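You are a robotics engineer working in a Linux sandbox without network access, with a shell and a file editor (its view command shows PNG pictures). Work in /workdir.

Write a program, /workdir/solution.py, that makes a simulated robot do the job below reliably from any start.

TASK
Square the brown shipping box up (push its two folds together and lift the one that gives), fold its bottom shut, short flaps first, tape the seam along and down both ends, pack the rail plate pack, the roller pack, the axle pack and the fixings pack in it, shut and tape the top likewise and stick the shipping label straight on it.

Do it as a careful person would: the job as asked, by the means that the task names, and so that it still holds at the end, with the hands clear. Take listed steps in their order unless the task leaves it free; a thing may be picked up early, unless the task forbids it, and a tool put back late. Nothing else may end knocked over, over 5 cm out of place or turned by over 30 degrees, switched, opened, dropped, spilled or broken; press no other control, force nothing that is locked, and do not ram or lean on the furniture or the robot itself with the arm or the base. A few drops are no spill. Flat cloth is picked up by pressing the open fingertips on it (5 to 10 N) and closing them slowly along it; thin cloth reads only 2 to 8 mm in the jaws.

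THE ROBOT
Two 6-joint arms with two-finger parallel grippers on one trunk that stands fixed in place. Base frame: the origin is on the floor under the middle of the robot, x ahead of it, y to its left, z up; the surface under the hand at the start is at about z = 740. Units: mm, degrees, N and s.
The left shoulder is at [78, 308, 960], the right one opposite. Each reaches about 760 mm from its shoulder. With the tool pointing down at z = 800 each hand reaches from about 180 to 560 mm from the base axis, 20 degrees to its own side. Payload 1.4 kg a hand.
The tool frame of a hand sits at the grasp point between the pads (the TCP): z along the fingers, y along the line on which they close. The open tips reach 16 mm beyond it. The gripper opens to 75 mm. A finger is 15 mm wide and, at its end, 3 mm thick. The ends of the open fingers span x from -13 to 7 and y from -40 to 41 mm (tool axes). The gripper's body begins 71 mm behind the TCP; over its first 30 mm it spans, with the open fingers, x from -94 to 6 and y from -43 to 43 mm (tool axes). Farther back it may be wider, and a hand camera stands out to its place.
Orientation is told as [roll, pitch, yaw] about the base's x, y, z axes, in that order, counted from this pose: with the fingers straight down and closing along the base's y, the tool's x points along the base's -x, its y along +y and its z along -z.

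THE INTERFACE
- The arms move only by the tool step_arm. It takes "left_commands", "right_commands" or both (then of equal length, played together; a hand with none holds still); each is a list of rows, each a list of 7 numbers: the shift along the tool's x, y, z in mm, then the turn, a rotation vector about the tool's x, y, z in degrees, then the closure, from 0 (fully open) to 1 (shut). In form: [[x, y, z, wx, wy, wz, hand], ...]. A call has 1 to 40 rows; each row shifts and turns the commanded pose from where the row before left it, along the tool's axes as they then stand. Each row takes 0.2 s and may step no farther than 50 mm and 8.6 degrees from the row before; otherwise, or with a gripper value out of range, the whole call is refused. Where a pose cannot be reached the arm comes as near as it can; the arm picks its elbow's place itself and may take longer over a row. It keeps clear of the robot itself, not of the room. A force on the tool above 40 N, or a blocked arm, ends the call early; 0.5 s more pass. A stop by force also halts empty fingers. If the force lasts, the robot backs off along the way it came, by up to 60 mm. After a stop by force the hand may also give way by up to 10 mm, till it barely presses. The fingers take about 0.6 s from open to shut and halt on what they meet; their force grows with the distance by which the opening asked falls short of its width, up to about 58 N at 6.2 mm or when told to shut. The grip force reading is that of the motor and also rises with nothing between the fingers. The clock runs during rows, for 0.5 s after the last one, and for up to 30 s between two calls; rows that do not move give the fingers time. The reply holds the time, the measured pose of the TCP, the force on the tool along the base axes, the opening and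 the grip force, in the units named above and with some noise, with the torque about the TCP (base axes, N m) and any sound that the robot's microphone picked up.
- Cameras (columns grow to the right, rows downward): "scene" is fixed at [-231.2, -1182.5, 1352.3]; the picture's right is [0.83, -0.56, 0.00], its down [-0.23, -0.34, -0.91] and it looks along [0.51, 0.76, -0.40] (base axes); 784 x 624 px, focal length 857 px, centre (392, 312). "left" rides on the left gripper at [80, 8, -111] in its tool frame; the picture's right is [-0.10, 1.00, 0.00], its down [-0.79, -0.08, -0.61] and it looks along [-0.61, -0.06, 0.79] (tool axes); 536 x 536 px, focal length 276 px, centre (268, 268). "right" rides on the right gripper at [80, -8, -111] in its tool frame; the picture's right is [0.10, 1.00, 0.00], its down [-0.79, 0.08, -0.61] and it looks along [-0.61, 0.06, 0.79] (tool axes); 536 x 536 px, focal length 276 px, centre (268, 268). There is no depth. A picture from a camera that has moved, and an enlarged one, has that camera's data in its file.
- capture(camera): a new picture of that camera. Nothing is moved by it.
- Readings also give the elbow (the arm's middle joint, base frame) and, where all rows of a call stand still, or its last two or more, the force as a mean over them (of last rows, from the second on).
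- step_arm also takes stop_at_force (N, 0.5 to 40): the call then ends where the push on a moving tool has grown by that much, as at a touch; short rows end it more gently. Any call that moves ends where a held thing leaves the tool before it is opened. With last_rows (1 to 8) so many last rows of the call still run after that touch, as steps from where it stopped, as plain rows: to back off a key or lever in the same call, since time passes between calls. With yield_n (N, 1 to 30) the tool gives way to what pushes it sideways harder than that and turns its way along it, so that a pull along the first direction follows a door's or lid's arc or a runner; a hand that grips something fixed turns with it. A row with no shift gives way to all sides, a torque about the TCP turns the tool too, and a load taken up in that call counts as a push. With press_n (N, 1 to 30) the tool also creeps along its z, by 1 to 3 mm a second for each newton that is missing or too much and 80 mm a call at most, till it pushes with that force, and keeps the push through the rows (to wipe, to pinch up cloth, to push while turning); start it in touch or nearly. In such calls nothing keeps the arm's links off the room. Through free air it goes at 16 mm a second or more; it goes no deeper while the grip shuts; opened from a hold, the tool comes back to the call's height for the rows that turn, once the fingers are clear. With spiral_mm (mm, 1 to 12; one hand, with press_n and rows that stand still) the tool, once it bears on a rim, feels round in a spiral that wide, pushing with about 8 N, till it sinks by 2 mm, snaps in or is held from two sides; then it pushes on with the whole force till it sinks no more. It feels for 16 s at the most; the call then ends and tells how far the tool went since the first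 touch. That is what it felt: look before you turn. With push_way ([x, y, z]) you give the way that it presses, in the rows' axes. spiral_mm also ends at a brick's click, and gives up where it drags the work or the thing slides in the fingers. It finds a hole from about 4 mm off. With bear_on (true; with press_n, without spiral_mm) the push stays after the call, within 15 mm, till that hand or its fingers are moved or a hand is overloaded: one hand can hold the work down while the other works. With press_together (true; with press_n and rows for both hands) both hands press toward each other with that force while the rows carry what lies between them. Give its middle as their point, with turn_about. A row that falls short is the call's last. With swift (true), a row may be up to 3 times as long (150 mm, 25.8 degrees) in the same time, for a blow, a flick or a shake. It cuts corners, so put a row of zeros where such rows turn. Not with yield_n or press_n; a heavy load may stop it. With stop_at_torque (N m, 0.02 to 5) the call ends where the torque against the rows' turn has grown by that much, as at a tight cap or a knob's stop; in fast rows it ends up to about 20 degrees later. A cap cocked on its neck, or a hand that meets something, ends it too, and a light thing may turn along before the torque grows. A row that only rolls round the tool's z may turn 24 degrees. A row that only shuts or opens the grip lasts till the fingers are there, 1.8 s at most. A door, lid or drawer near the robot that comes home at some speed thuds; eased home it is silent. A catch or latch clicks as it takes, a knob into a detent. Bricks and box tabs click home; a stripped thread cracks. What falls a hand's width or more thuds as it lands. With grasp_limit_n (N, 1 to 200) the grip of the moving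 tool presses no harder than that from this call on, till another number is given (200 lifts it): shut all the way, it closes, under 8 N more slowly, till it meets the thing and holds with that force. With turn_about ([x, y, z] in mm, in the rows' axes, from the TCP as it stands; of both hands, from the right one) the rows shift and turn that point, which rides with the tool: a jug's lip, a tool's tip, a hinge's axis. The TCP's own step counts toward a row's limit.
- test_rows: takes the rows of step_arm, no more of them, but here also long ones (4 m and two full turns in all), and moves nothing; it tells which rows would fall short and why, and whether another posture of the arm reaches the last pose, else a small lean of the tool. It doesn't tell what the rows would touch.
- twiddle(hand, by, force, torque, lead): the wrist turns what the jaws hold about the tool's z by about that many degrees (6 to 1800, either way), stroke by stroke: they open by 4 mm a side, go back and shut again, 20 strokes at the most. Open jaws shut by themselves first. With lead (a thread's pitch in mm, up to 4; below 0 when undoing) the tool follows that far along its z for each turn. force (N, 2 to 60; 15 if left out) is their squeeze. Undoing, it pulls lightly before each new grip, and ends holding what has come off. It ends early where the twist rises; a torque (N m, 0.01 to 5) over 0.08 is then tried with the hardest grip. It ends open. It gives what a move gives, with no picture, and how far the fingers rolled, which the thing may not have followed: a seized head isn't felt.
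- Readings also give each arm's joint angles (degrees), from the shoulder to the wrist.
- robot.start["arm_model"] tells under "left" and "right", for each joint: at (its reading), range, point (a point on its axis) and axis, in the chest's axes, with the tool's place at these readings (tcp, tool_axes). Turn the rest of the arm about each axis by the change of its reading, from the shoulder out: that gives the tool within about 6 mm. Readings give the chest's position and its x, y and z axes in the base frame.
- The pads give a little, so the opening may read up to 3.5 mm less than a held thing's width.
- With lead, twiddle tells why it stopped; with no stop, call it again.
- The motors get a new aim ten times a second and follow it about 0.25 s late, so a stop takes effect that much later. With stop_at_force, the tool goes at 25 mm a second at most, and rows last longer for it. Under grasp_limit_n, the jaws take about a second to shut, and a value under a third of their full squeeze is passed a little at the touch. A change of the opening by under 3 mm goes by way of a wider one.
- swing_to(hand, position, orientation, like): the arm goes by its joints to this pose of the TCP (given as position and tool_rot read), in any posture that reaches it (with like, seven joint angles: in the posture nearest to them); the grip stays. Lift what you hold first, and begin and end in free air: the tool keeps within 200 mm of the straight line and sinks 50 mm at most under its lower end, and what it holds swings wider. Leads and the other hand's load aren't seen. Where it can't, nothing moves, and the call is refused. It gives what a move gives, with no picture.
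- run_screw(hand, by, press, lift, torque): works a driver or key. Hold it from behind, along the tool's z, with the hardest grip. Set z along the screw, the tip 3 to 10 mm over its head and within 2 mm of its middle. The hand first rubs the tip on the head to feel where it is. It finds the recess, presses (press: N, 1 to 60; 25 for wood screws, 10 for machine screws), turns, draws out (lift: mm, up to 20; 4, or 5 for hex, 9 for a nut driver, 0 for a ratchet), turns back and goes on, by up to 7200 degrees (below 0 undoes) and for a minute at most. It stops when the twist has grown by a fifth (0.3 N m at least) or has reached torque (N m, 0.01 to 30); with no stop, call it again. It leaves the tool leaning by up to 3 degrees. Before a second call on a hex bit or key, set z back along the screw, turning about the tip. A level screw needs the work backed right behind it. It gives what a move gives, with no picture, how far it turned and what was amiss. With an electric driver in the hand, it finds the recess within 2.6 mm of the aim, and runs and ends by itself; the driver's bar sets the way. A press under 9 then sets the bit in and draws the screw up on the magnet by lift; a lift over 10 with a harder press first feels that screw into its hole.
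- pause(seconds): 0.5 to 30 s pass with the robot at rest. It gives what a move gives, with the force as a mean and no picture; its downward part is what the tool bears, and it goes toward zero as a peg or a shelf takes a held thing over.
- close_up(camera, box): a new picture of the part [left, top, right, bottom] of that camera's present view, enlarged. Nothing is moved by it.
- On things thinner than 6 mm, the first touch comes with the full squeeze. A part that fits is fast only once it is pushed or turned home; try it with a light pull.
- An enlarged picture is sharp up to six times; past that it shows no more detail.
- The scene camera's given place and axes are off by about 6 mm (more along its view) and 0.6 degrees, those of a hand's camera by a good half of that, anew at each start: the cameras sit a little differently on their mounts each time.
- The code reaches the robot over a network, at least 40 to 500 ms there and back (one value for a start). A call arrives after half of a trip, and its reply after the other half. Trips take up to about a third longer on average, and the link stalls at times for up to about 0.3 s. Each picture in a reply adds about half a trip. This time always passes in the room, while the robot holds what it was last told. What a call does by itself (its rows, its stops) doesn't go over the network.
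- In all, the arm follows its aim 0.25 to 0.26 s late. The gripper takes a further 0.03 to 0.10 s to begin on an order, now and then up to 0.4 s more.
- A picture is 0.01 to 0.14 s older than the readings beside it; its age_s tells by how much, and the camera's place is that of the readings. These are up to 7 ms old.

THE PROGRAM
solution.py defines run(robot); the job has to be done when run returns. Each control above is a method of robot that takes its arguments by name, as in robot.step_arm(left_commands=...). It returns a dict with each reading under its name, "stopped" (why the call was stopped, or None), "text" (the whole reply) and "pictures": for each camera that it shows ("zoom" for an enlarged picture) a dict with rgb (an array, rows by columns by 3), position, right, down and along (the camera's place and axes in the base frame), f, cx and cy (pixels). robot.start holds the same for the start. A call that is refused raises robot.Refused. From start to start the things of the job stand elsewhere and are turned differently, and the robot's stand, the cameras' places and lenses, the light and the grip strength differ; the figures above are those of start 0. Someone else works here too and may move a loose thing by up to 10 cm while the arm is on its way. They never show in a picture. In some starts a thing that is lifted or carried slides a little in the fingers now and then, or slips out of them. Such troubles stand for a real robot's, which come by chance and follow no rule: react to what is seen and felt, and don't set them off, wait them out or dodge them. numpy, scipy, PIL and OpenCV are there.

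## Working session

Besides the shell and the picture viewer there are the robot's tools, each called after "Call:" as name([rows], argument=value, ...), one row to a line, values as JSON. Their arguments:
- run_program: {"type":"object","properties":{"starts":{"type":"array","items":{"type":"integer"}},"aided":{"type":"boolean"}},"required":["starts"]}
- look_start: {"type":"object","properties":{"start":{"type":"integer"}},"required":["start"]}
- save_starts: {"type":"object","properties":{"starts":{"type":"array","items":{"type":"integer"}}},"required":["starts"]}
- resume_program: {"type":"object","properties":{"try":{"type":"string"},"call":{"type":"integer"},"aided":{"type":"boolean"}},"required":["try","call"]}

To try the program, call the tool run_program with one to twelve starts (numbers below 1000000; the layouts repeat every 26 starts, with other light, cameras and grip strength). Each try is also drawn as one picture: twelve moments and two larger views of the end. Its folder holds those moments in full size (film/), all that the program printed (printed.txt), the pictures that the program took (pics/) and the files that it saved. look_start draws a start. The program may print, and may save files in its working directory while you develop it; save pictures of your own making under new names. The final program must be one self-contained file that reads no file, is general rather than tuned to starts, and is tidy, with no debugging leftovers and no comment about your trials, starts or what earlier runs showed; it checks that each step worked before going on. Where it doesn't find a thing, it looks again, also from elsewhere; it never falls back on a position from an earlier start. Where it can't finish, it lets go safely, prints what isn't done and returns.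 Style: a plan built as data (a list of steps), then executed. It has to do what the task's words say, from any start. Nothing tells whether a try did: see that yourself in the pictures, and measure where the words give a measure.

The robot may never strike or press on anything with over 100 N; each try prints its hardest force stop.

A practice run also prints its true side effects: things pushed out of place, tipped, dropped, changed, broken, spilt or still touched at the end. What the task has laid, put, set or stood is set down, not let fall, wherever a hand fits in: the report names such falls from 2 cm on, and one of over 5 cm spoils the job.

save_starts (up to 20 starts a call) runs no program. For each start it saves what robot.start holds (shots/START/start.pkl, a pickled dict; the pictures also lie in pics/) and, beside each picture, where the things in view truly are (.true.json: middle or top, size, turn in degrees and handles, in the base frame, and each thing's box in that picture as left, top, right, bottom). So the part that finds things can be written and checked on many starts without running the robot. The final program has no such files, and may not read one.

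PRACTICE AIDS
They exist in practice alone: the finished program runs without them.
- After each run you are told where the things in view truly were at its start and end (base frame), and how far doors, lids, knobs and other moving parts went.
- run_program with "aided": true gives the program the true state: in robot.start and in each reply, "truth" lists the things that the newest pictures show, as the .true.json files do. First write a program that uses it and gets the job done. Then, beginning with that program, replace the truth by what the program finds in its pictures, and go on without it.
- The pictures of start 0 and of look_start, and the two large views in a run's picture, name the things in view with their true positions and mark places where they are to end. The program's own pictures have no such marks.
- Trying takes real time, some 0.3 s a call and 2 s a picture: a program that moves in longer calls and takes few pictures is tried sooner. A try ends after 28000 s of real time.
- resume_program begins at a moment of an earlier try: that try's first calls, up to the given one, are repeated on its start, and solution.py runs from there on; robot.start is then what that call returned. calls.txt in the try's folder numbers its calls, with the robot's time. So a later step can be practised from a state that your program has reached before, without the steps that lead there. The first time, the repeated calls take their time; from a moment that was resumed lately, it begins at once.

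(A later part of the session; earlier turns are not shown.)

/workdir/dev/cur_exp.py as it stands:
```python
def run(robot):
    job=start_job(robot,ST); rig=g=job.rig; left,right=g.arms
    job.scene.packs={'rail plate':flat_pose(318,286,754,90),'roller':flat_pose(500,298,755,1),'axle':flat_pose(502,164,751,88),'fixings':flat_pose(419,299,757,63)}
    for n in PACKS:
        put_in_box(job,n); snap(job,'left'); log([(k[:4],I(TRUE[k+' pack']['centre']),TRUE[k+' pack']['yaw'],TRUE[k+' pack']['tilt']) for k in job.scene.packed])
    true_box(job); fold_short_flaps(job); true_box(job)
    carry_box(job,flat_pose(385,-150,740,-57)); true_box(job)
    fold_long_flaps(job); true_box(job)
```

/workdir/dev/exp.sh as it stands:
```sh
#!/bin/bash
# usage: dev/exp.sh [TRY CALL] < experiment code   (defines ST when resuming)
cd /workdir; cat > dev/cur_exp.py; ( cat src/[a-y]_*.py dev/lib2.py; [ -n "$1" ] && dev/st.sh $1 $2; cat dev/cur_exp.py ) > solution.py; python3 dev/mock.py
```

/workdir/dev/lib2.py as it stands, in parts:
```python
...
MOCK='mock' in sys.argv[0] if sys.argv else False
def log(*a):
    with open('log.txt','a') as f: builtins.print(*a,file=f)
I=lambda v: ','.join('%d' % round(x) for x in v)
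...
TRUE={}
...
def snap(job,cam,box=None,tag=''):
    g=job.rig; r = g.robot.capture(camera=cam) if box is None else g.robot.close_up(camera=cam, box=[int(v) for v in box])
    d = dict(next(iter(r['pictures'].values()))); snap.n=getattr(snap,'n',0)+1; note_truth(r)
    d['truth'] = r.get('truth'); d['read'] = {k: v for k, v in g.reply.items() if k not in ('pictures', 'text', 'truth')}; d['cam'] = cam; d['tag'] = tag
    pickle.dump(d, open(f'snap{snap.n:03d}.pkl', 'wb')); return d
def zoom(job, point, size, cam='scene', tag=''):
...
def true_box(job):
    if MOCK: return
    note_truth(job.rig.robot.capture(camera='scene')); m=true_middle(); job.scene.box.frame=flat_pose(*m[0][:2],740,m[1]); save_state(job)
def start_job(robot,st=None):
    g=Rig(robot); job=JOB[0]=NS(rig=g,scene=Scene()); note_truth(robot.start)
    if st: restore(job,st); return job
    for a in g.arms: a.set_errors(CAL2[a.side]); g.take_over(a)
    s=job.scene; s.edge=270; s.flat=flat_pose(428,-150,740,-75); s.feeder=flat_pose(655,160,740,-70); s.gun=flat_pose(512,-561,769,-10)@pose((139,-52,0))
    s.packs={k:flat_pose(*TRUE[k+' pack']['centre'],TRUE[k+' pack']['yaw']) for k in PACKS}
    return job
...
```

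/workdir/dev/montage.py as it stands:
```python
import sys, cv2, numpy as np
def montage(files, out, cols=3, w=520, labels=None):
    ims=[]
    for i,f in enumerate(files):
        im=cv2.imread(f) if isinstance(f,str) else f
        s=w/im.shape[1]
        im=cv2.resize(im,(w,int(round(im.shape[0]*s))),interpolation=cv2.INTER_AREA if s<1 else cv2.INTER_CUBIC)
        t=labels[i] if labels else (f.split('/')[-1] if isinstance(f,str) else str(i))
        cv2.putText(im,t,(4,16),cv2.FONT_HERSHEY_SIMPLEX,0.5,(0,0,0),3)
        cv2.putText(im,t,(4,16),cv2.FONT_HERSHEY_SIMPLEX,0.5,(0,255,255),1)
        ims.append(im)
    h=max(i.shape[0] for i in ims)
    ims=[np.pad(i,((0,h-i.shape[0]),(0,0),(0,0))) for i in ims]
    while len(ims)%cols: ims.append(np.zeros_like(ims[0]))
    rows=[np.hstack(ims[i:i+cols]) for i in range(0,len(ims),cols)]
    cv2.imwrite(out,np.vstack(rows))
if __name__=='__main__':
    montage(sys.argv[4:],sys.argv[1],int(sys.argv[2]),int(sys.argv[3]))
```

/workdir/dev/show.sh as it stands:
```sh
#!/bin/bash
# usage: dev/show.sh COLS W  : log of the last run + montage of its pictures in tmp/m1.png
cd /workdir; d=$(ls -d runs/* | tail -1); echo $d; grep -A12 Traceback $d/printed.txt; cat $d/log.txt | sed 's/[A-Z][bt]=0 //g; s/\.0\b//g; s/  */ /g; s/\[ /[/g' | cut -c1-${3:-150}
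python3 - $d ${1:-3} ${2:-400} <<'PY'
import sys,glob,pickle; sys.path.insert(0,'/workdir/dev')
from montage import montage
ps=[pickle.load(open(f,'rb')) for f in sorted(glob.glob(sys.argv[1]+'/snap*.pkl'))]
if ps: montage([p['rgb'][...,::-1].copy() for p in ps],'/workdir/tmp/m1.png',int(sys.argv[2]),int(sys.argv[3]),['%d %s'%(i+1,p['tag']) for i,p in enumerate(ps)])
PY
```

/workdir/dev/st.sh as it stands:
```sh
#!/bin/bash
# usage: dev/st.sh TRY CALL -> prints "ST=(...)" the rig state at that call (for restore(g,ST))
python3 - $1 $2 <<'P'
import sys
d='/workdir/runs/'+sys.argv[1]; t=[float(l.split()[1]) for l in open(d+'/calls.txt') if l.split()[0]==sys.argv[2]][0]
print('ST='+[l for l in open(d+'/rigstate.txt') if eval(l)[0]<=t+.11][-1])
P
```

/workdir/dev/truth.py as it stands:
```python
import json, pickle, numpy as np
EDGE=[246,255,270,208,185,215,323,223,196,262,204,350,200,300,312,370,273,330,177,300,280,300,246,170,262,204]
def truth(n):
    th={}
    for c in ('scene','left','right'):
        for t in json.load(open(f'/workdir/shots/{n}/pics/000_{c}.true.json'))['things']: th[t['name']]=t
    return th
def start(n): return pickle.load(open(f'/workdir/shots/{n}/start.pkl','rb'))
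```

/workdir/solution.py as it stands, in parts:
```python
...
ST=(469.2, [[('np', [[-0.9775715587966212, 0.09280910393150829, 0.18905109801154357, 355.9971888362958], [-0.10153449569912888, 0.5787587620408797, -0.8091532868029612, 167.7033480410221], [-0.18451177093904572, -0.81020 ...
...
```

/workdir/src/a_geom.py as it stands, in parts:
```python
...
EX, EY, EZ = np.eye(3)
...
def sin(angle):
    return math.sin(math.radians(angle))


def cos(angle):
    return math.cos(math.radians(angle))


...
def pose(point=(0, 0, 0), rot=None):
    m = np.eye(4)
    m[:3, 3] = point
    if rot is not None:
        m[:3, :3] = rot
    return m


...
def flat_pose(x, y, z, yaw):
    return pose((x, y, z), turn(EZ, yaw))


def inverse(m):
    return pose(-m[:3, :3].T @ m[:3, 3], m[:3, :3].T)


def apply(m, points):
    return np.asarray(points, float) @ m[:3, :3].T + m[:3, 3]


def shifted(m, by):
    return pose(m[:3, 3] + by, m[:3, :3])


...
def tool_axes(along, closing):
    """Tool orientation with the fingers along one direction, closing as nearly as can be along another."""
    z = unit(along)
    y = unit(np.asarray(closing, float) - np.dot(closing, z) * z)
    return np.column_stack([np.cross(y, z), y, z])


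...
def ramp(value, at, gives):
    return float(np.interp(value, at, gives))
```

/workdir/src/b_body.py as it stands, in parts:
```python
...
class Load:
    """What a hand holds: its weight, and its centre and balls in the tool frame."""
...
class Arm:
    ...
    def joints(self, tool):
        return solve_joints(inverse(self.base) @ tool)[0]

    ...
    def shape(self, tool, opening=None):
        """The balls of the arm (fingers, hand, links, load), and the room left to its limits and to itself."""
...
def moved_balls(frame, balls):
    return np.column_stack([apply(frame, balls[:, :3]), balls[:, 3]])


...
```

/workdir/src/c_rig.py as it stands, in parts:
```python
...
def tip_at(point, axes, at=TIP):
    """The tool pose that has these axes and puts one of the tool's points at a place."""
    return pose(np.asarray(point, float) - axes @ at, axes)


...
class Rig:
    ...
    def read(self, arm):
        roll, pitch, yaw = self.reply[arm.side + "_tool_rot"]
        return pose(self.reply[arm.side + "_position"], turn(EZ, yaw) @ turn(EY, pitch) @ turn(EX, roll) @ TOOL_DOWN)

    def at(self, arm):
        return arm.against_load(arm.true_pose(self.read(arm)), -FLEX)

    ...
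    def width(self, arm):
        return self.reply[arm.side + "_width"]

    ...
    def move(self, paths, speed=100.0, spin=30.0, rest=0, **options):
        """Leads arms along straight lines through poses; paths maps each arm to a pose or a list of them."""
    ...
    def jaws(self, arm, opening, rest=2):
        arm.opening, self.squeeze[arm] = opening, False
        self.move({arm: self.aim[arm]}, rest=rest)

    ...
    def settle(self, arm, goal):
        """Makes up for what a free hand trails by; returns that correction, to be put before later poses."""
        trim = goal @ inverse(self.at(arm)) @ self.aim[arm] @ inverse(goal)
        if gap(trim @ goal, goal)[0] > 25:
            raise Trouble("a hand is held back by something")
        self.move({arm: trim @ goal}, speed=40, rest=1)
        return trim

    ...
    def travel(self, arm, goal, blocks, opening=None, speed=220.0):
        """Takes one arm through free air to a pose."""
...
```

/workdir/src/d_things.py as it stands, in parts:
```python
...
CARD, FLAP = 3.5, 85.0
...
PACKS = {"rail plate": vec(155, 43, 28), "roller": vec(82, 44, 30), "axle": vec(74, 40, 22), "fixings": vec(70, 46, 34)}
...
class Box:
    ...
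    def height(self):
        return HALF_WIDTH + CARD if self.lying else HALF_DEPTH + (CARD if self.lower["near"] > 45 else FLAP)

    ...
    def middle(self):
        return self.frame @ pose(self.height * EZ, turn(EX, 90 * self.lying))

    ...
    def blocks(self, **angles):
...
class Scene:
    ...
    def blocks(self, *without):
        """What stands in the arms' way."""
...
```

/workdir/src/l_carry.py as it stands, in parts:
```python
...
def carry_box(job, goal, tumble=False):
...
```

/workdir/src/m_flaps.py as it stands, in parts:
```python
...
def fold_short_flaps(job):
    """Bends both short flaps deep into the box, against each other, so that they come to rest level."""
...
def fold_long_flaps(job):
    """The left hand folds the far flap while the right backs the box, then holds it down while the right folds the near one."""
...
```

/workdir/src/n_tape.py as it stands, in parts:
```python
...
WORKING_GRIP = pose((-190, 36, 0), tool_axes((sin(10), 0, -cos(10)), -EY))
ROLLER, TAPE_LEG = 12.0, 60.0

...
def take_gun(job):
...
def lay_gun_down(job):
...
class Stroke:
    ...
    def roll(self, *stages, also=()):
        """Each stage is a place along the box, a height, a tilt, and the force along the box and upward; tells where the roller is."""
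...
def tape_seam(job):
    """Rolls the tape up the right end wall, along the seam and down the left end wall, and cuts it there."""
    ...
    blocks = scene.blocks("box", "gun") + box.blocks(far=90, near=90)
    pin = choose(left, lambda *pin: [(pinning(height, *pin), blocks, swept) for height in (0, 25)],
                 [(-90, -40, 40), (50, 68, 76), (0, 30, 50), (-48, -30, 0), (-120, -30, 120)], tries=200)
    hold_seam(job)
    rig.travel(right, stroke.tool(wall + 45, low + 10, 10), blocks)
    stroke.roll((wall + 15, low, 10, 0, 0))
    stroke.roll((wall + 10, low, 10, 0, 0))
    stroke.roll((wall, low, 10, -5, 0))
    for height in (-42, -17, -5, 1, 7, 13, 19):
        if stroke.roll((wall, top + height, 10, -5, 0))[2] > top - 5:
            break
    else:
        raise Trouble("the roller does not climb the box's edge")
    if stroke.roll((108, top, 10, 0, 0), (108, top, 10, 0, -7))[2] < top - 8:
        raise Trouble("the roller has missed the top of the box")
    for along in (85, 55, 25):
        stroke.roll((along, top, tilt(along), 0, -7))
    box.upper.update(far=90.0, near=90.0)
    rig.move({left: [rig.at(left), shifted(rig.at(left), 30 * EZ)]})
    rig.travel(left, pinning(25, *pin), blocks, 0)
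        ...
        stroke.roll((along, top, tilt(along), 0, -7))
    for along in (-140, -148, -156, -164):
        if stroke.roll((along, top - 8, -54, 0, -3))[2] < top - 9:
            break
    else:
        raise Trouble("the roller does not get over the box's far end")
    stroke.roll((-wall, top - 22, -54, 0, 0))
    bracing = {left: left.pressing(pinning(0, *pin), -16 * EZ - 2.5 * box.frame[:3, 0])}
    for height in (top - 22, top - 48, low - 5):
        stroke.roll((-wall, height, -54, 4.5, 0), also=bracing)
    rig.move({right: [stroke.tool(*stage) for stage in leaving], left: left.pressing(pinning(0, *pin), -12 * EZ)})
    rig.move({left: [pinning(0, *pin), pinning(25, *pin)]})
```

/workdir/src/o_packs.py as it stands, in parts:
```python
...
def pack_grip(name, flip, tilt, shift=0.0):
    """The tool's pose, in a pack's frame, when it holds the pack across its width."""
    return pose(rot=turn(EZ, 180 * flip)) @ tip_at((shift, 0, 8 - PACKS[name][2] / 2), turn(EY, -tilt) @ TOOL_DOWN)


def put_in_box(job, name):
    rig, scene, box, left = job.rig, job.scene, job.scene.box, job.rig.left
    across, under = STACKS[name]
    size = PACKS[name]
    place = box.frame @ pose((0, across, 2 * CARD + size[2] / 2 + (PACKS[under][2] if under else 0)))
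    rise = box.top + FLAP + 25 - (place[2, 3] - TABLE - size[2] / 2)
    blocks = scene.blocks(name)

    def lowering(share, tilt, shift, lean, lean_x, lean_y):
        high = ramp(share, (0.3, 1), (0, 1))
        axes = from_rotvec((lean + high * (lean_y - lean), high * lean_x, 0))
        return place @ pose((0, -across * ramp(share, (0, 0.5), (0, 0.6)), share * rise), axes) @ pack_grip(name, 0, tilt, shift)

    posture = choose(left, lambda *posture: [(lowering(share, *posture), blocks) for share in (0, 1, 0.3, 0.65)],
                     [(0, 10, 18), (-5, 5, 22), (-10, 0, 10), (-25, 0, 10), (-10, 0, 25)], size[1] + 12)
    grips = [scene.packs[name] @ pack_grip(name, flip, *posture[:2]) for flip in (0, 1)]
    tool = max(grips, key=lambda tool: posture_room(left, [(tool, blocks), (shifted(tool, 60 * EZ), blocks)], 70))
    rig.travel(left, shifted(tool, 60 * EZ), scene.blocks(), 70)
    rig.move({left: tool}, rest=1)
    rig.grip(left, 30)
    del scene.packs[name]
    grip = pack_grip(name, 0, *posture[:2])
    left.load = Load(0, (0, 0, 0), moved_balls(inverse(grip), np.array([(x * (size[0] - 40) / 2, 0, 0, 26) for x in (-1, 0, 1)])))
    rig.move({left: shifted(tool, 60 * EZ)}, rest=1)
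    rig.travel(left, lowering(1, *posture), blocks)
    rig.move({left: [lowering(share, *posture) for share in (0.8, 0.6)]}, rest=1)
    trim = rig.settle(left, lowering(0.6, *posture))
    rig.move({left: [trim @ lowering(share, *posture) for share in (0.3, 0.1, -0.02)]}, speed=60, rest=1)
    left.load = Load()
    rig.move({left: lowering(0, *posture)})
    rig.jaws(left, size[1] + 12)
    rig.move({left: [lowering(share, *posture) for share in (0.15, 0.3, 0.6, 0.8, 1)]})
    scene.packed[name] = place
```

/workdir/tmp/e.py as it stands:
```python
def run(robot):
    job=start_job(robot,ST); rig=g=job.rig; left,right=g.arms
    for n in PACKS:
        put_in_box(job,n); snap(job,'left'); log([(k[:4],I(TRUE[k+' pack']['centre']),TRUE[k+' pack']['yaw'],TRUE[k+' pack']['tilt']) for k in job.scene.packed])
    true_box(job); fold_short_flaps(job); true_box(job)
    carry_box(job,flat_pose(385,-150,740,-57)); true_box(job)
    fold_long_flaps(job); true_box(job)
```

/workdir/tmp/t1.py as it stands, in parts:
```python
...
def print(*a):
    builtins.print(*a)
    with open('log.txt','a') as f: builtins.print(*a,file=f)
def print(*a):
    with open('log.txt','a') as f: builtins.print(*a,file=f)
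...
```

```bash
cd /workdir; rm -f tmp/m1.png; dev/show.sh 2 450 140
```

```text
runs/051_start2
Traceback (most recent call last):
  File "solution.py", line 1169, in run
    fold_long_flaps(job); true_box(job)
    ~~~~~~~~~~~~~~~^^^^^
  File "solution.py", line 853, in fold_long_flaps
    push_long_flap(job, left, "far", far, lambda force: right.pressing(backing(0, *lean), force))
    ~~~~~~~~~~~~~~^^^^^^^^^^^^^^^^^^^^^^^^^^^^^^^^^^^^^^^^^^^^^^^^^^^^^^^^^^^^^^^^^^^^^^^^^^^^^^^
  File "solution.py", line 832, in push_long_flap
    raise Trouble("the %s flap does not fold" % name)
478(208) put_in_bo L -311,-49,7 F0,0,1 | W87 b89/89/90/90 t0/0/1/0 371,-11,792,-90
481(212) grip L -312,-50,6 F-1,0,3 
482(215) put_in_bo L -312,-58,60 F0,0,-4 
492(237) put_in_bo L 18,8,132 F1,1,-3 
494(240) settle L 18,10,139 F3,3,-2 
497(248) put_in_bo L 21,29,16 F0,-1,-1 
498(250) put_in_bo L 22,28,16 F0,1,0 
499(252) jaws L 22,28,16 F0,-1,0 
502(257) put_in_bo L 22,12,227 F-1,-2,-3 
[('rail', '395,-21,761', -89, 0)]
 best left 4 11,20,0,4,5
511(269) put_in_bo L -306,152,9 F-1,0,-1 
514(273) grip L -306,151,8 F-1,-1,0 
515(276) put_in_bo L -306,148,61 F0,-2,-1 
525(298) put_in_bo L 23,-11,139 F2,1,0 
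526(301) settle L 19,-10,139 F0,0,0 
529(309) put_in_bo L 20,-25,15 F-1,-2,1 
530(311) put_in_bo L 22,-27,14 F-1,-1,0 
531(314) jaws L 22,-28,15 F-1,-1,0 | 372,-12,792,-90
535(318) put_in_bo L 23,-9,225 F-4,-3,-2 
[('rail', '399,-22,761', -90, 0), ('roll', '346,-15,762', -91, 0)]
 best left 13 8,22,-6,-4,0
548(337) put_in_bo L -192,135,9 F0,0,1 
550(342) grip L -192,133,6 F0,0,-1 
552(345) put_in_bo L -193,130,59 F0,1,-2 
564(374) put_in_bo L 25,-10,153 F0,-1,-1 
565(376) settle L 22,-12,149 F1,0,-2 
568(382) put_in_bo L 23,-25,44 F1,0,2 
569(384) put_in_bo L 23,-26,44 F-2,-2,-2 
570(386) jaws L 24,-26,44 F-1,-1,0 
573(391) put_in_bo L 25,-9,226 F2,2,1 
[('rail', '399,-22,761', -90, 0), ('roll', '346,-15,762', -91, 0), ('axle', '345,-19,788', -90, 0)]
 best left 16 5,18,9,-4,6
582(403) put_in_bo L -323,60,8 F0,0,0 
585(407) grip L -322,58,6 F0,-1,0 
586(410) put_in_bo L -322,54,60 F-1,2,-4 
596(426) put_in_bo L 20,12,147 F3,3,-1 | 373,-12,792,-90
597(428) settle L 18,11,150 F1,1,-2 
600(431) put_in_bo L 22,28,50 F1,-2,2 
600(432) put_in_bo L 22,28,50 F0,0,2 
602(435) jaws L 22,30,47 F0,0,1 
605(438) put_in_bo L 23,12,227 F-5,-5,-3 
[('rail', '399,-22,761', -90, 0), ('roll', '346,-15,762', -91, 0), ('axle', '340,-19,788', -92, 0), ('fixi', '397,-23,792', -91, 0)]
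 best left 24 50,29,2,88,-4
 best right 24 49,29,2,88,-1
628(467) bend L -67,4,52 F2,0,3 R 49,25,81 F-4,1,8 | t137/109/1/0 372,-12,792,-90
629(469) bend L -68,4,51 F5,2,3 R 51,28,81 F-5,0,11 
645(506) bend L -112,4,170 F0,0,-2 R 117,-1,173 F0,0,0 | t83/65/0/0
 best left 30 50,13,10
 best right 28 68,74
660(528) carry_box L -122,0,70 F-8,-2,0 R 131,0,71 F10,-1,0 | 372,-13,792,-90
663(537) carry_box L 28,-52,72 F-12,-7,3 R 246,79,73 F5,0,0 | 382,-147,792,-59
664(539) carry_box L 31,-51,72 F-11,-6,3 R 247,83,69 F7,7,0 | 384,-149,792,-59
666(544) carry_box L 2,-78,68 F1,0,-1 R 280,105,70 F-1,-5,0 | 384,-150,792,-59
 best left 29 35,-6,-51,34,12,-3
 best right 15 -44,50,68
 best right 22 23,42,-15,28,45,-30
698(583) push_long L -16,99,167 F1,1,1 R -20,-95,89 F-1,-1,0 
699(586) push_long L -15,89,167 F2,5,1 R -15,-87,96 F1,-1,0 | t83/65/0/2
700(589) push_long L -15,77,165 F-2,5,2 R -16,-96,95 F1,-1,0 | t83/65/0/5 383,-150,792,-59
701(592) push_long L -15,74,165 F0,6,2 R -15,-95,95 F0,-3,-1 | t83/65/0/7
702(596) push_long L -15,71,165 F-1,7,2 R -15,-95,95 F-1,-4,-1 | t83/65/0/8
703(600) push_long L -14,69,165 F0,10,5 R -15,-96,95 F0,-7,0 | t83/65/0/9
704(602) push_long L -14,68,164 F-1,11,5 R -15,-95,95 F0,-7,0 
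705(604) push_long L -15,67,164 F0,14,7 R -14,-95,95 F-1,-9,0 
706(605) push_long L -15,66,163 F-4,14,6 R -14,-95,95 F-1,-10,-2 | 383,-151,792,-59
707(606) push_long L -15,66,163 F-3,13,7 R -14,-95,95 F1,-10,0 
708(607) push_long L -15,65,164 F-1,14,8 R -14,-95,96 F2,-12,0 | t83/66/0/9
709(609) push_long L -15,65,164 F-1,13,7 R -14,-95,96 F1,-12,-1 
710(610) push_long L -15,65,164 F-1,15,8 R -14,-95,96 F1,-12,0 
711(612) push_long L -15,65,164 F-1,14,8 R -14,-95,96 F1,-12,1 
712(613) push_long L -15,65,164 F-1,13,6 R -14,-95,96 F1,-11,0 
713(614) push_long L -15,65,164 F-1,14,8 R -14,-95,96 F1,-11,1 | 383,-150,792,-59
714(616) push_long L -15,65,163 F-1,14,8 R -14,-95,96 F-1,-12,0 
715(617) push_long L -15,65,163 F0,14,8 R -14,-95,96 F0,-12,1 
716(619) push_long L -15,65,163 F-1,14,8 R -14,-95,96 F-1,-11,-1 | t83/67/0/9
717(620) push_long L -15,65,163 F-1,14,8 R -14,-95,96 F1,-12,2 | t83/67/0/10
718(621) push_long L -15,65,163 F0,14,8 R -14,-95,96 F1,-13,1 
719(622) push_long L -15,65,163 F-1,14,7 R -14,-95,96 F0,-12,1 
720(624) push_long L -15,64,163 F-1,14,8 R -14,-95,96 F1,-12,0 
721(625) push_long L -15,64,163 F-2,14,7 R -14,-95,96 F1,-12,1 
722(626) push_long L -15,64,163 F-2,12,7 R -14,-95,96 F1,-12,1 
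```

```bash
cd /workdir; grep -h bend runs/04[5-7]_start2/log.txt | cut -c1-140
```

```text
72 overbend R 43,2,84 F2,0,4 | W118 b0/0/0/? t0/0/0/? 386,-40,819,-82
102 overbend R 160,0,152 F1,2,0 | W64 b0/0/0/? t0/0/0/? 396,-116,820,-81
146 bend L -89,-14,122 F1,0,0 R 83,-3,128 F0,1,1 
147 bend L -105,-18,116 F-1,-1,0 R 95,-6,120 F0,0,1 | W39 b0/0/0/? t1/0/0/? 391,-62,798,-87
163 bend L -115,-4,255 F1,-2,-2 R 116,6,260 F-1,1,0 
142(164) bend L -71,0,134 F2,1,2 R 71,4,135 F-3,-1,2 | W88 b140/140/0/0 t0/0/?/? 385,-60,876,-94
143(166) bend L -84,-5,125 F2,0,1 R 84,-1,127 F-3,2,0 | W88 b151/153/?/0 t0/0/?/0 384,-60,876,-94
159(186) bend L -114,4,254 F-1,-1,-3 R 116,3,255 F-1,0,0 | W88 b93/93/0/0 t0/0/?/? 384,-62,876,-95
```

View /workdir/tmp/m1.png

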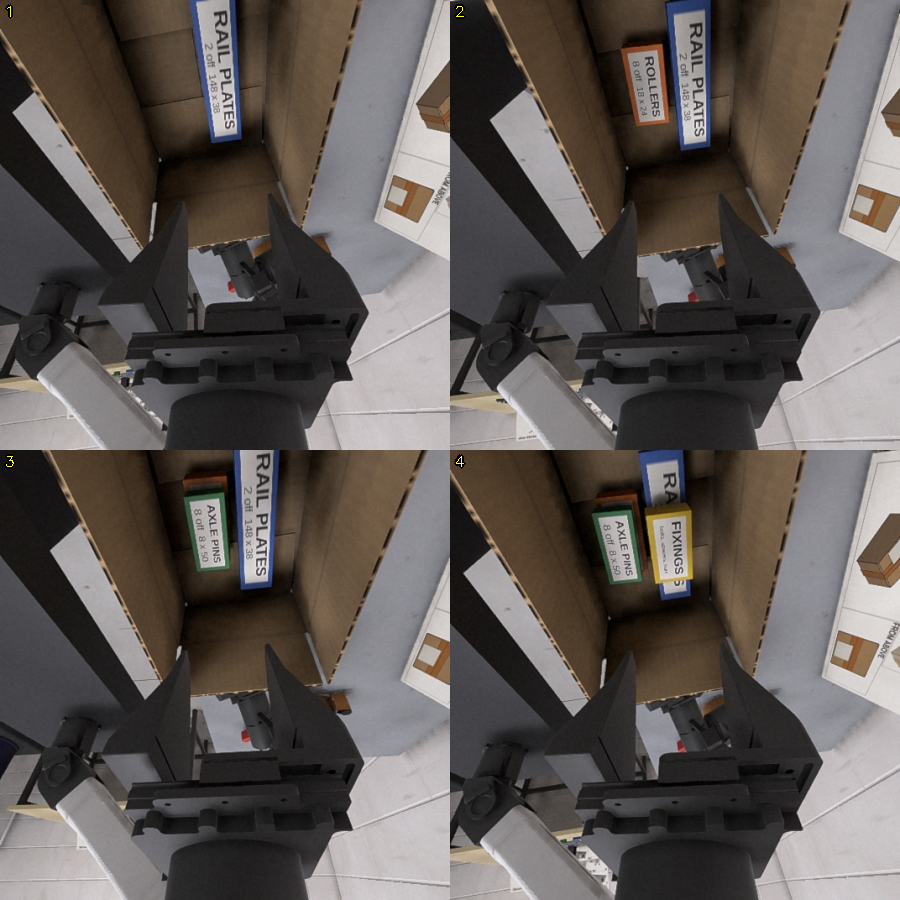

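```bash
cd /workdir; python3 - <<'E'
import re
s=open('src/o_packs.py').read()
a=s.index("    rig.travel(left, shifted(tool, 60 * EZ), scene.blocks(), 70)")
s=s[:a]+'''    rig.travel(left, shifted(tool, 60 * EZ), scene.blocks(), 70)
    rig.move({left: tool}, rest=1)
    rig.grip(left, 30)
    grip = pack_grip(name, 0, *posture[:2])
    held = inverse(tool) @ rig.at(left)
    slip = pose(grip[:3, :3].T @ (EX * (grip[:3, :3] @ held[:3, 3])))
    del scene.packs[name]
    left.load = Load(1.2, (0, 0, 0), moved_balls(inverse(grip), np.array([(x * (size[0] - 40) / 2, 0, 0, 26) for x in (-1, 0, 1)])))
    rig.move({left: shifted(tool, 60 * EZ)}, rest=1)
    rig.travel(left, lowering(1, *posture), blocks)
    rig.move({left: [lowering(share, *posture) @ slip for share in (0.8, 0.6, 0.3, 0.06)]}, rest=1)
    trim = rig.settle(left, lowering(0.06, *posture) @ slip)
    rig.move({left: trim @ lowering(-0.01, *posture) @ slip}, speed=60, rest=1)
    left.load = Load()
    rig.move({left: trim @ lowering(0, *posture) @ slip})
    rig.jaws(left, size[1] + 10)
    rig.move({left: [lowering(share, *posture) for share in (0.15, 0.3, 0.6, 0.8, 1)]})
    scene.packed[name] = place


'''
s=s.replace("-across * ramp(share, (0, 0.5), (0, 0.6))","-across * ramp(share, (0.2, 0.6), (0, 0.6))").replace("(-5, 5, 22)","(-5, 5, 20)")
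s=s.replace("pose((0, across, 2 * CARD","pose((-2, across, 2 * CARD")
open('src/o_packs.py','w').write(s)
s=open('src/d_things.py').read()
s=s.replace('HALF_DEPTH + (CARD if self.lower["near"] > 45 else FLAP)','HALF_DEPTH + (1.5 if self.lower["near"] > 45 else FLAP)')
open('src/d_things.py','w').write(s)
E
dev/exp.sh 050_start2 171 <<'E'
def run(robot):
    job=start_job(robot,ST); rig=g=job.rig; left,right=g.arms; VERBOSE[0]=False
    job.scene.packs={'rail plate':flat_pose(318,286,754,90),'roller':flat_pose(500,298,755,1),'axle':flat_pose(502,164,751,88),'fixings':flat_pose(419,299,757,63)}
    for n in PACKS:
        put_in_box(job,n)
    true_box(job); snap(job,'left'); log([(k[:4],I(apply(inverse(job.scene.box.frame),TRUE[k+' pack']['centre'])),TRUE[k+' pack']['yaw'],TRUE[k+' pack']['tilt']) for k in job.scene.packed])
    VERBOSE[0]=True
    fold_short_flaps(job); true_box(job)
    carry_box(job,flat_pose(385,-150,740,-57)); true_box(job)
    fold_long_flaps(job); true_box(job)
    take_gun(job); tape_seam(job); zoom(job,job.scene.box.middle[:3,3],300); lay_gun_down(job); true_box(job); zoom(job,job.scene.box.middle[:3,3],300)
E
```

```text
t('S',2))))
  File "/workdir/solution.py", line 1174, in run
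    take_gun(job); tape_seam(job); zoom(job,job.scene.box.middle[:3,3],300); lay_gun_down(job); true_box(job); zoom(job,job.scene.box.middle[:3,3],300)
  File "/workdir/solution.py", line 994, in tape_seam
    raise Trouble("the roller does not get over the box's far end")
solution.Trouble: the roller does not get over the box's far end

  best left 24 50,29,2,88,-4
  best right 24 49,29,2,88,-1
  best left 30 50,13,10
  best right 28 68,74
  best left 29 31,-3,-48,31,12,-9
  best right 16 -35,61,-90
  best right 19 -4,49,-106,26,16,13
  best left 28 -90,75,45,-32,-84
```

Call:
resume_program(try="050_start2", call=171, aided=true)

```text
start 2: the program crashed; ended at 779 s after 112 calls; force stops 0; side effects: order back top is still touched; order front top is still touched; order gun is still touched; picture: runs/052_start2/film.png
truly, at the start (base frame, mm): brown shipping box middle [428.0, -150.0, 742.0], turned -75.0 degrees; rail plate pack middle [421.0, 72.0, 754.0], turned 174.0 degrees; brown shipping box inside top [385.0, -162.0, 828.0], turned -75.0 degrees; roller pack middle [397.0, 161.0, 755.0], turned 19.0 degrees; axle pack middle [502.0, 164.0, 751.0], turned 88.0 degrees; fixings pack middle [419.0, 299.0, 757.0], turned 63.0 degrees; shipping label middle [655.0, 160.0, 815.0], turned -70.0 degrees; brown shipping box left bottom flap middle [332.0, -140.0, 749.0], turned to 0.0 degrees (shut 90.0, open 0.0); brown shipping box front bottom flap middle [338.0, -175.0, 742.0], turned to 0.0 degrees (shut 90.0, open 0.0); brown shipping box left wall middle [419.0, -116.0, 749.0], turned to 2.0 degrees (shut 90.0, open 0.0); brown shipping box left top flap middle [506.0, -93.0, 749.0], turned to 0.0 degrees (shut 90.0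, open 0.0); brown shipping box front top flap middle [519.0, -126.0, 742.0], turned to 0.0 degrees (shut 90.0, open 0.0); brown shipping box back bottom flap middle [382.0, -339.0, 752.0], turned to 0.0 degrees (shut 90.0, open 0.0); brown shipping box back wall middle [473.0, -314.0, 752.0], turned to 178.0 degrees (shut 90.0, open 0.0); brown shipping box right bottom flap middle [395.0, -372.0, 745.0], turned to -0.0 degrees (shut 90.0, open 0.0); brown shipping box right wall middle [482.0, -348.0, 745.0], turned to 2.0 degrees (shut 90.0, open 0.0)
truly, at the end (base frame, mm): brown shipping box middle [459.0, -104.0, 792.0], turned -58.0 degrees; rail plate pack middle [410.0, -140.0, 761.0], turned -58.0 degrees; brown shipping box inside top [385.0, -150.0, 748.0], turned -58.0 degrees; roller pack middle [360.0, -164.0, 762.0], turned -57.0 degrees; axle pack middle [356.0, -168.0, 788.0], turned -58.0 degrees; fixings pack middle [409.0, -141.0, 792.0], turned -57.0 degrees; shipping label middle [655.0, 160.0, 815.0], turned -70.0 degrees; brown shipping box back top flap middle [349.0, -174.0, 843.0], turned to 90.3 degrees (shut 90.0, open 0.0); brown shipping box front top flap middle [423.0, -127.0, 843.0], turned to 90.3 degrees (shut 90.0, open 0.0); red tape gun middle [482.0, -326.0, 942.0], turned 137.0 degrees; brown shipping box left bottom flap middle [345.0, -83.0, 745.0], turned to 89.7 degrees (shut 90.0, open 0.0); brown shipping box back wall middle [312.0, -196.0, 792.0], turned to 90.5 degrees (shut 90.0, open 0.0); brown shipping box back bottom flap middle [349.0, -174.0, 742.0], turned to 90.0 degrees (shut 90.0, open 0.0); brown shipping box front bottom flap middle [423.0, -127.0, 742.0], turned to 90.0 degrees (shut 90.0, open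 0.0); brown shipping box right top flap middle [427.0, -218.0, 839.0], turned to 90.0 degrees (shut 90.0, open 0.0); brown shipping box right bottom flap middle [427.0, -218.0, 745.0], turned to 89.7 degrees (shut 90.0, open 0.0)
truly, parts that move: brown shipping box left bottom flap turns from 90 (shut) to 0 (open) degrees: 0 at the start, 0 to 89.9 on the way, 89.7 at the end; brown shipping box front bottom flap turns from 90 (shut) to 0 (open) degrees: 0 at the start, 0 to 90.2 on the way, 90 at the end; brown shipping box left wall turns from 90 (shut) to 0 (open) degrees: 2 at the start, 2 to 87.8 on the way, 87.8 at the end; brown shipping box left top flap turns from 90 (shut) to 0 (open) degrees: 0 at the start, 0 to 137.2 on the way, 83.2 at the end; brown shipping box front top flap turns from 90 (shut) to 0 (open) degrees: 0 at the start, 0 to 90.3 on the way, 90.3 at the end; brown shipping box back bottom flap turns from 90 (shut) to 0 (open) degrees: 0 at the start, 0 to 90.1 on the way, 90 at the end; brown shipping box back wall turns from 90 (shut) to 0 (open) degrees: 178 at the start, 90.5 to 178 on the way, 90.5 at the end; brown shipping box right bottom flap turns from 90 (shut) to 0 (open) degrees: -0 at the start, -0 to 89.9 on the way, 89.7 at the end
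Traceback (most recent call last):
  File "solution.py", line 1174, in run
    take_gun(job); tape_seam(job); zoom(job,job.scene.box.middle[:3,3],300); lay_gun_down(job); true_box(job); zoom(job,job.scene.box.middle[:3,3],300)
                   ~~~~~~~~~^^^^^
  File "solution.py", line 981, in tape_seam
    raise Trouble("the roller has missed the top of the box")
<run_path>.Trouble: the roller has missed the top of the box
```

```bash
cd /workdir; rm -f tmp/m1.png; dev/show.sh 3 450 140
```

```text
runs/052_start2
Traceback (most recent call last):
  File "solution.py", line 1174, in run
    take_gun(job); tape_seam(job); zoom(job,job.scene.box.middle[:3,3],300); lay_gun_down(job); true_box(job); zoom(job,job.scene.box.middle[:3,3],300)
                   ~~~~~~~~~^^^^^
  File "solution.py", line 981, in tape_seam
    raise Trouble("the roller has missed the top of the box")
<run_path>.Trouble: the roller has missed the top of the box
[('rail', '3,26,21', -90, 0), ('roll', '0,-28,22', -91, 0), ('axle', '1,-34,48', -92, 0), ('fixi', '3,24,52', -90, 0)]
 best left 24 50,29,2,88,-4
 best right 24 49,29,2,88,-1
627(203) bend L -67,4,52 F2,-1,3 R 68,1,54 F-4,0,4 | W87 b89/89/90/90 t137/137/1/0 372,-11,792,-90
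628(206) bend L -68,4,51 F3,0,5 R 69,1,54 F-5,0,4 
644(244) bend L -114,3,170 F0,1,0 R 117,-2,169 F0,-1,0 | t83/83/0/0
 best left 30 50,13,10
 best right 28 68,74
658(261) carry_box L -123,1,72 F-8,0,-1 R 131,-1,70 F9,-1,1 | 372,-12,792,-90
662(265) carry_box L 28,-51,74 F-11,-5,4 R 247,81,74 F6,5,-1 | 383,-147,792,-59
663(267) carry_box L 31,-50,74 F-12,-5,4 R 247,85,70 F8,3,0 | 384,-150,792,-59
665(269) carry_box L 0,-77,68 F1,0,-1 R 282,105,69 F-1,-4,0 
 best left 29 35,-6,-51,34,12,-3
 best right 14 -40,48,72
 best right 22 23,42,-15,28,45,-30
696(302) push_long L -16,100,165 F5,3,0 R -19,-95,86 F-1,0,0 | 385,-150,792,-59
698(305) push_long L -16,89,165 F-3,3,0 R -15,-86,93 F0,-2,2 | t83/83/0/4
698(307) push_long L -16,79,166 F1,5,2 R -14,-95,93 F0,-3,0 | t83/83/0/5
700(310) push_long L -15,76,165 F-2,5,0 R -15,-94,93 F-1,-3,0 | t83/83/0/7
701(313) push_long L -15,73,165 F1,8,3 R -15,-94,93 F-2,-6,0 | t83/83/0/8
702(315) push_long L -14,69,165 F4,10,4 R -14,-95,93 F-1,-7,0 | t83/83/0/11 384,-150,792,-59
703(319) push_long L -14,65,164 F3,10,4 R -14,-94,93 F-1,-8,-1 | t83/83/0/14 385,-151,792,-59
704(321) push_long L -13,53,159 F2,11,6 R -15,-95,93 F-2,-10,1 | t83/83/0/25 385,-152,792,-59
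706(324) push_long L -13,51,157 F-1,8,8 R -15,-95,93 F-1,-8,0 | t83/83/0/28
706(327) push_long L -26,17,132 F2,4,5 R -14,-94,93 F0,-7,-1 | t83/88/0/68 386,-151,792,-59
708(331) push_long L -30,7,107 F-2,1,14 R -14,-96,92 F1,-1,0 | t83/90/0/90 386,-150,792,-58
712(341) fold_long L -31,11,106 F-4,-1,16 R 16,-114,161 F-2,-1,-1 
713(345) push_long R 16,-98,161 F-1,-1,-1 L -31,11,106 F-2,0,15 
715(348) push_long R 14,-86,160 F1,-6,1 L -30,8,106 F-2,0,14 | t83/90/11/90
716(351) push_long R 13,-77,160 F2,-7,3 L -30,11,106 F-3,1,15 | t83/90/15/90
717(353) push_long R 14,-72,158 F0,-6,3 L -30,11,106 F-2,0,15 | t83/90/21/90
718(355) push_long R 13,-63,154 F0,-6,2 L -30,11,106 F-3,1,15 | t83/90/29/90
718(358) push_long R 13,-54,149 F0,-6,4 L -30,12,106 F-3,1,15 | t83/90/39/90
720(360) push_long R 13,-45,139 F0,-4,4 L -30,12,106 F-3,0,15 | t83/90/52/90
721(363) push_long R 14,-36,125 F0,-5,5 L -30,12,106 F-2,0,15 | t83/90/69/90
722(365) push_long R 15,-27,110 F0,-2,5 L -31,14,105 F-4,-1,14 | t83/90/88/90
723(368) fold_long L -31,13,106 F-4,-2,12 R 18,-22,107 F0,-1,9 | t83/90/90/90
741(392) fold_long L -14,70,176 F-4,-1,-1 R 12,-68,168 F-1,0,-1 | t83/87/53/53
748(398) take_gun R 351,-170,15 F1,0,0 
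750(401) grip R 352,-170,14 F0,-1,1 
752(403) take_gun R 361,21,136 F1,1,-4 
 best left 28 -89,74,48,-33,-85
755(408) settle L -60,0,181 F2,1,0 
756(410) hold_seam L -61,1,154 F1,0,1 
758(413) hold_seam L -70,-2,106 F1,0,14 | t83/90/90/90
768(428) roll R 155,-1,45 F3,2,-5 
769(429) roll R 151,0,46 F1,0,-4 
771(432) roll R 136,0,49 F6,0,-3 heard: rip
772(435) roll R 135,-1,74 F5,0,-5 heard: rip
774(437) roll R 134,-2,97 F5,0,-5 heard: snap, rip
775(440) roll R 134,-2,108 F5,0,-6 
776(441) roll R 134,-2,113 F4,-1,-5 heard: rip
777(443) roll R 135,1,119 F5,0,-5 
779(447) roll R 136,-13,92 F3,0,-4 
```

```bash
cd /workdir; ls runs/052_start2/film; grep -h "roll\|take_gun\|grip" runs/048_start2/log.txt | head -14; python3 - <<'E'
import cv2,glob
f=sorted(glob.glob('runs/052_start2/film/*.png'))[-1]; im=cv2.imread(f); print(im.shape)
E
```

```text
00_469s.png
01_469s.png
02_495s.png
03_552s.png
04_582s.png
05_604s.png
06_640s.png
07_644s.png
08_665s.png
09_739s.png
10_741s.png
11_779s.png
306(99) roll R 153,0,130 F1,0,-3 
306(101) roll R 148,-1,130 F1,0,-4 
308(105) roll R 132,-1,133 F6,0,-3 
310(108) roll R 131,-2,154 F5,0,-5 | 390,-146,876,-52 heard: rip
311(110) roll R 131,-1,178 F5,0,-5  heard: rip
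312(112) roll R 131,-1,190 F5,0,-4 | 390,-146,877,-52
313(114) roll R 123,2,205 F7,3,-1 | 390,-146,876,-52 heard: rip
316(118) roll R 108,3,204 F0,1,4  heard: rip
317(120) roll R 96,5,204 F0,-1,3 
319(123) roll R 69,4,204 F1,1,3  heard: rip
320(125) roll R 38,1,204 F2,1,3  heard: rip
334(146) roll R -2,-2,202 F1,0,3  heard: rip
337(150) roll R -36,-6,202 F1,1,4  heard: rip, rip
339(153) roll R -67,-5,202 F1,0,3  heard: rip
(400, 640, 3)
```

View /workdir/runs/052_start2/film.png

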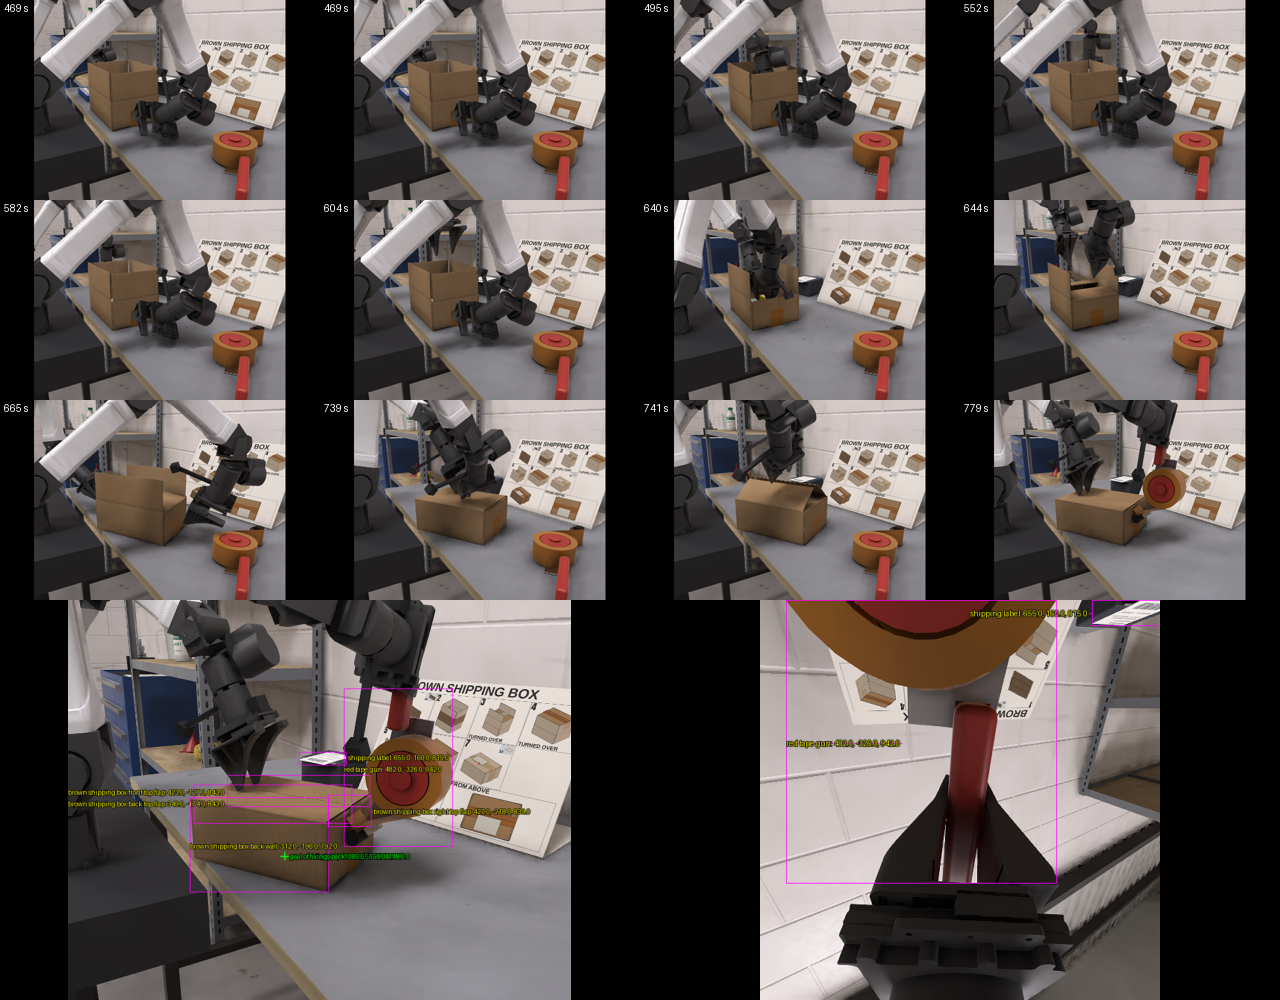

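```bash
cd /workdir
python3 - <<'E'
s=open('src/n_tape.py').read()
s=s.replace("ROLLER, TAPE_LEG = 12.0, 60.0","ROLLER, TAPE_LEG = 12.0, 52.0")
s=s.replace('''    for height in (-42, -17, -5, 1, 7, 13, 19):
        if stroke.roll((wall, top + height, 10, -5, 0))[2] > top - 5:
            break
''','''    felt = stroke.roll((wall, top - 40, 10, -5, 0))[0]
    for height in (-17, *range(-5, 40, 6)):
        if stroke.roll((wall, top + height, 10, -5, 0))[0] < felt - 6:
            break
''')
s=s.replace("for height in (top - 22, top - 48, low - 5):","for height in (top - 22, top - 44, low - 3):")
open('src/n_tape.py','w').write(s)
E
awk '$2>738 && $2<750' runs/052_start2/calls.txt | cut -c1-60; python3 - <<'E'
import sys; sys.path.insert(0,'dev')
from truth import *
for n in (0,2,15):
    t=truth(n); print(t['shipping label'], [k for k in t if 'box' not in k])
E
```

```text
263 738.5 s pause
264 740.9 s step_arm
265 740.9 s capture
266 746.1 s step_arm
267 747.9 s step_arm
268 749.9 s step_arm
{'name': 'shipping label', 'centre': [651.0, 13.0, 815.0], 'size': [76.0, 114.0, 0.0], 'yaw': -81.0, 'tilt': 0, 'foot_top_z': [814.0, 816.0]} ['rail plate pack', 'roller pack', 'axle pack', 'fixings pack', 'shipping label']
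{'name': 'shipping label', 'centre': [655.0, 160.0, 815.0], 'size': [76.0, 114.0, 0.0], 'yaw': -70.0, 'tilt': 0, 'foot_top_z': [814.0, 816.0]} ['rail plate pack', 'roller pack', 'axle pack', 'fixings pack', 'shipping label']
{'name': 'shipping label', 'centre': [743.0, 169.0, 815.0], 'size': [76.0, 114.0, 0.0], 'yaw': -89.0, 'tilt': 0, 'foot_top_z': [814.0, 816.0]} ['rail plate pack', 'roller pack', 'axle pack', 'fixings pack', 'shipping label', 'red tape gun']
```

```bash
cd /workdir; dev/exp.sh 052_start2 265 <<'E'
def run(robot):
    job=start_job(robot,ST); rig=g=job.rig; left,right=g.arms; s=job.scene
    s.gun=flat_pose(473,-479,769,39)@pose((139,-52,0)); s.box.upper.update(far=53,near=53)
    if not MOCK:
        take_gun(job); tape_seam(job); lay_gun_down(job); true_box(job); zoom(job,job.scene.box.middle[:3,3],300)
    s.box.upper.update(far=90,near=90)
    F=s.feeder
    def P(back,up,dip=0,sg=1): return F@tip_at((0,-57+17-back,75+up),tool_axes((0,cos(dip),-sin(dip)),sg*EZ))
    sg=max((1,-1),key=lambda sg: left.shape(P(0,0,0,sg))[1]); log('best',sg,left.joints(P(0,0,0,sg)))
    g.travel(left,P(45,0,0,sg),s.blocks(),30); trim=g.settle(left,P(45,0,0,sg)); snap(job,'left')
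    g.move({left:trim@P(0,0,0,sg)},speed=50,rest=1); g.grip(left,200); log(g.width(left)); c=apply(F,(0,-20,100))
    lab=lambda: log('   label',{k:v for k,v in TRUE['shipping label'].items() if k!='name'})
    zoom(job,c,250); lab()
    for back,up in ((-3,15),(-10,35),(-20,65),(-20,110)):
        g.move({left:trim@P(back,up,0,sg)},speed=30,rest=1); zoom(job,c,250); lab()
    snap(job,'left')
E
```

```text
ck.py", line 47, in <module>
    try: S.run(Mock(int(os.environ.get('S',2))))
  File "/workdir/solution.py", line 1174, in run
    g.travel(left,P(45,0,0,sg),s.blocks(),30); trim=g.settle(left,P(45,0,0,sg)); snap(job,'left')
  File "/workdir/solution.py", line 490, in travel
    raise Trouble("there is no free way for the %s arm" % arm.side)
solution.Trouble: there is no free way for the left arm

best 1 [-33.8  74.2  92.4 -74.6  53.8  88.4]
```

```bash
cd /workdir; sed -i 's/^    g.travel(left,P(45,0,0,sg)/    log("best",[(round(g.room(left,P(45,0,d,k),s.blocks())),round(left.shape(P(45,0,d,k))[1]),int(clearances(left.shape(P(45,0,d,k))[0],s.blocks()).argmin())) for k in (1,-1) for d in (0,10,20)])\n&/' dev/cur_exp.py; cp dev/cur_exp.py tmp/e.py;  dev/exp.sh 052_start2 265 < tmp/e.py | tail -2
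```

```text
best [(-1, 7, 20), (1, 31, 20), (20, 38, 20), (-35, -9, 21), (28, 14, 3), (15, 4, 1)]
```

```bash
cd /workdir; dev/exp.sh 052_start2 265 <<'E'
def run(robot):
    job=start_job(robot,ST); rig=g=job.rig; left,right=g.arms; s=job.scene
    s.gun=flat_pose(473,-479,769,39)@pose((139,-52,0)); s.box.upper.update(far=53,near=53)
    if not MOCK:
        take_gun(job); tape_seam(job); lay_gun_down(job); true_box(job); zoom(job,job.scene.box.middle[:3,3],300)
    s.box.upper.update(far=90,near=90)
    F=s.feeder
    def P(back,up,dip=22,sg=1): return F@tip_at((0,-57+16-back,75+up),tool_axes((0,cos(dip),-sin(dip)),sg*EZ))
    g.travel(left,P(45,8),s.blocks(),30); trim=g.settle(left,P(45,8)); snap(job,'left')
    g.move({left:trim@P(0,0)},speed=50,rest=1); g.grip(left,200); log(g.width(left)); c=apply(F,(0,-20,100))
    lab=lambda: log('   label',{k:v for k,v in TRUE['shipping label'].items() if k!='name'})
    zoom(job,c,250); lab()
    for back,up in ((-3,15),(-10,35),(-20,65),(-20,110)):
        g.move({left:trim@P(back,up)},speed=30,rest=1); zoom(job,c,250); lab()
    snap(job,'left')
E
```

```text
reach ok
```

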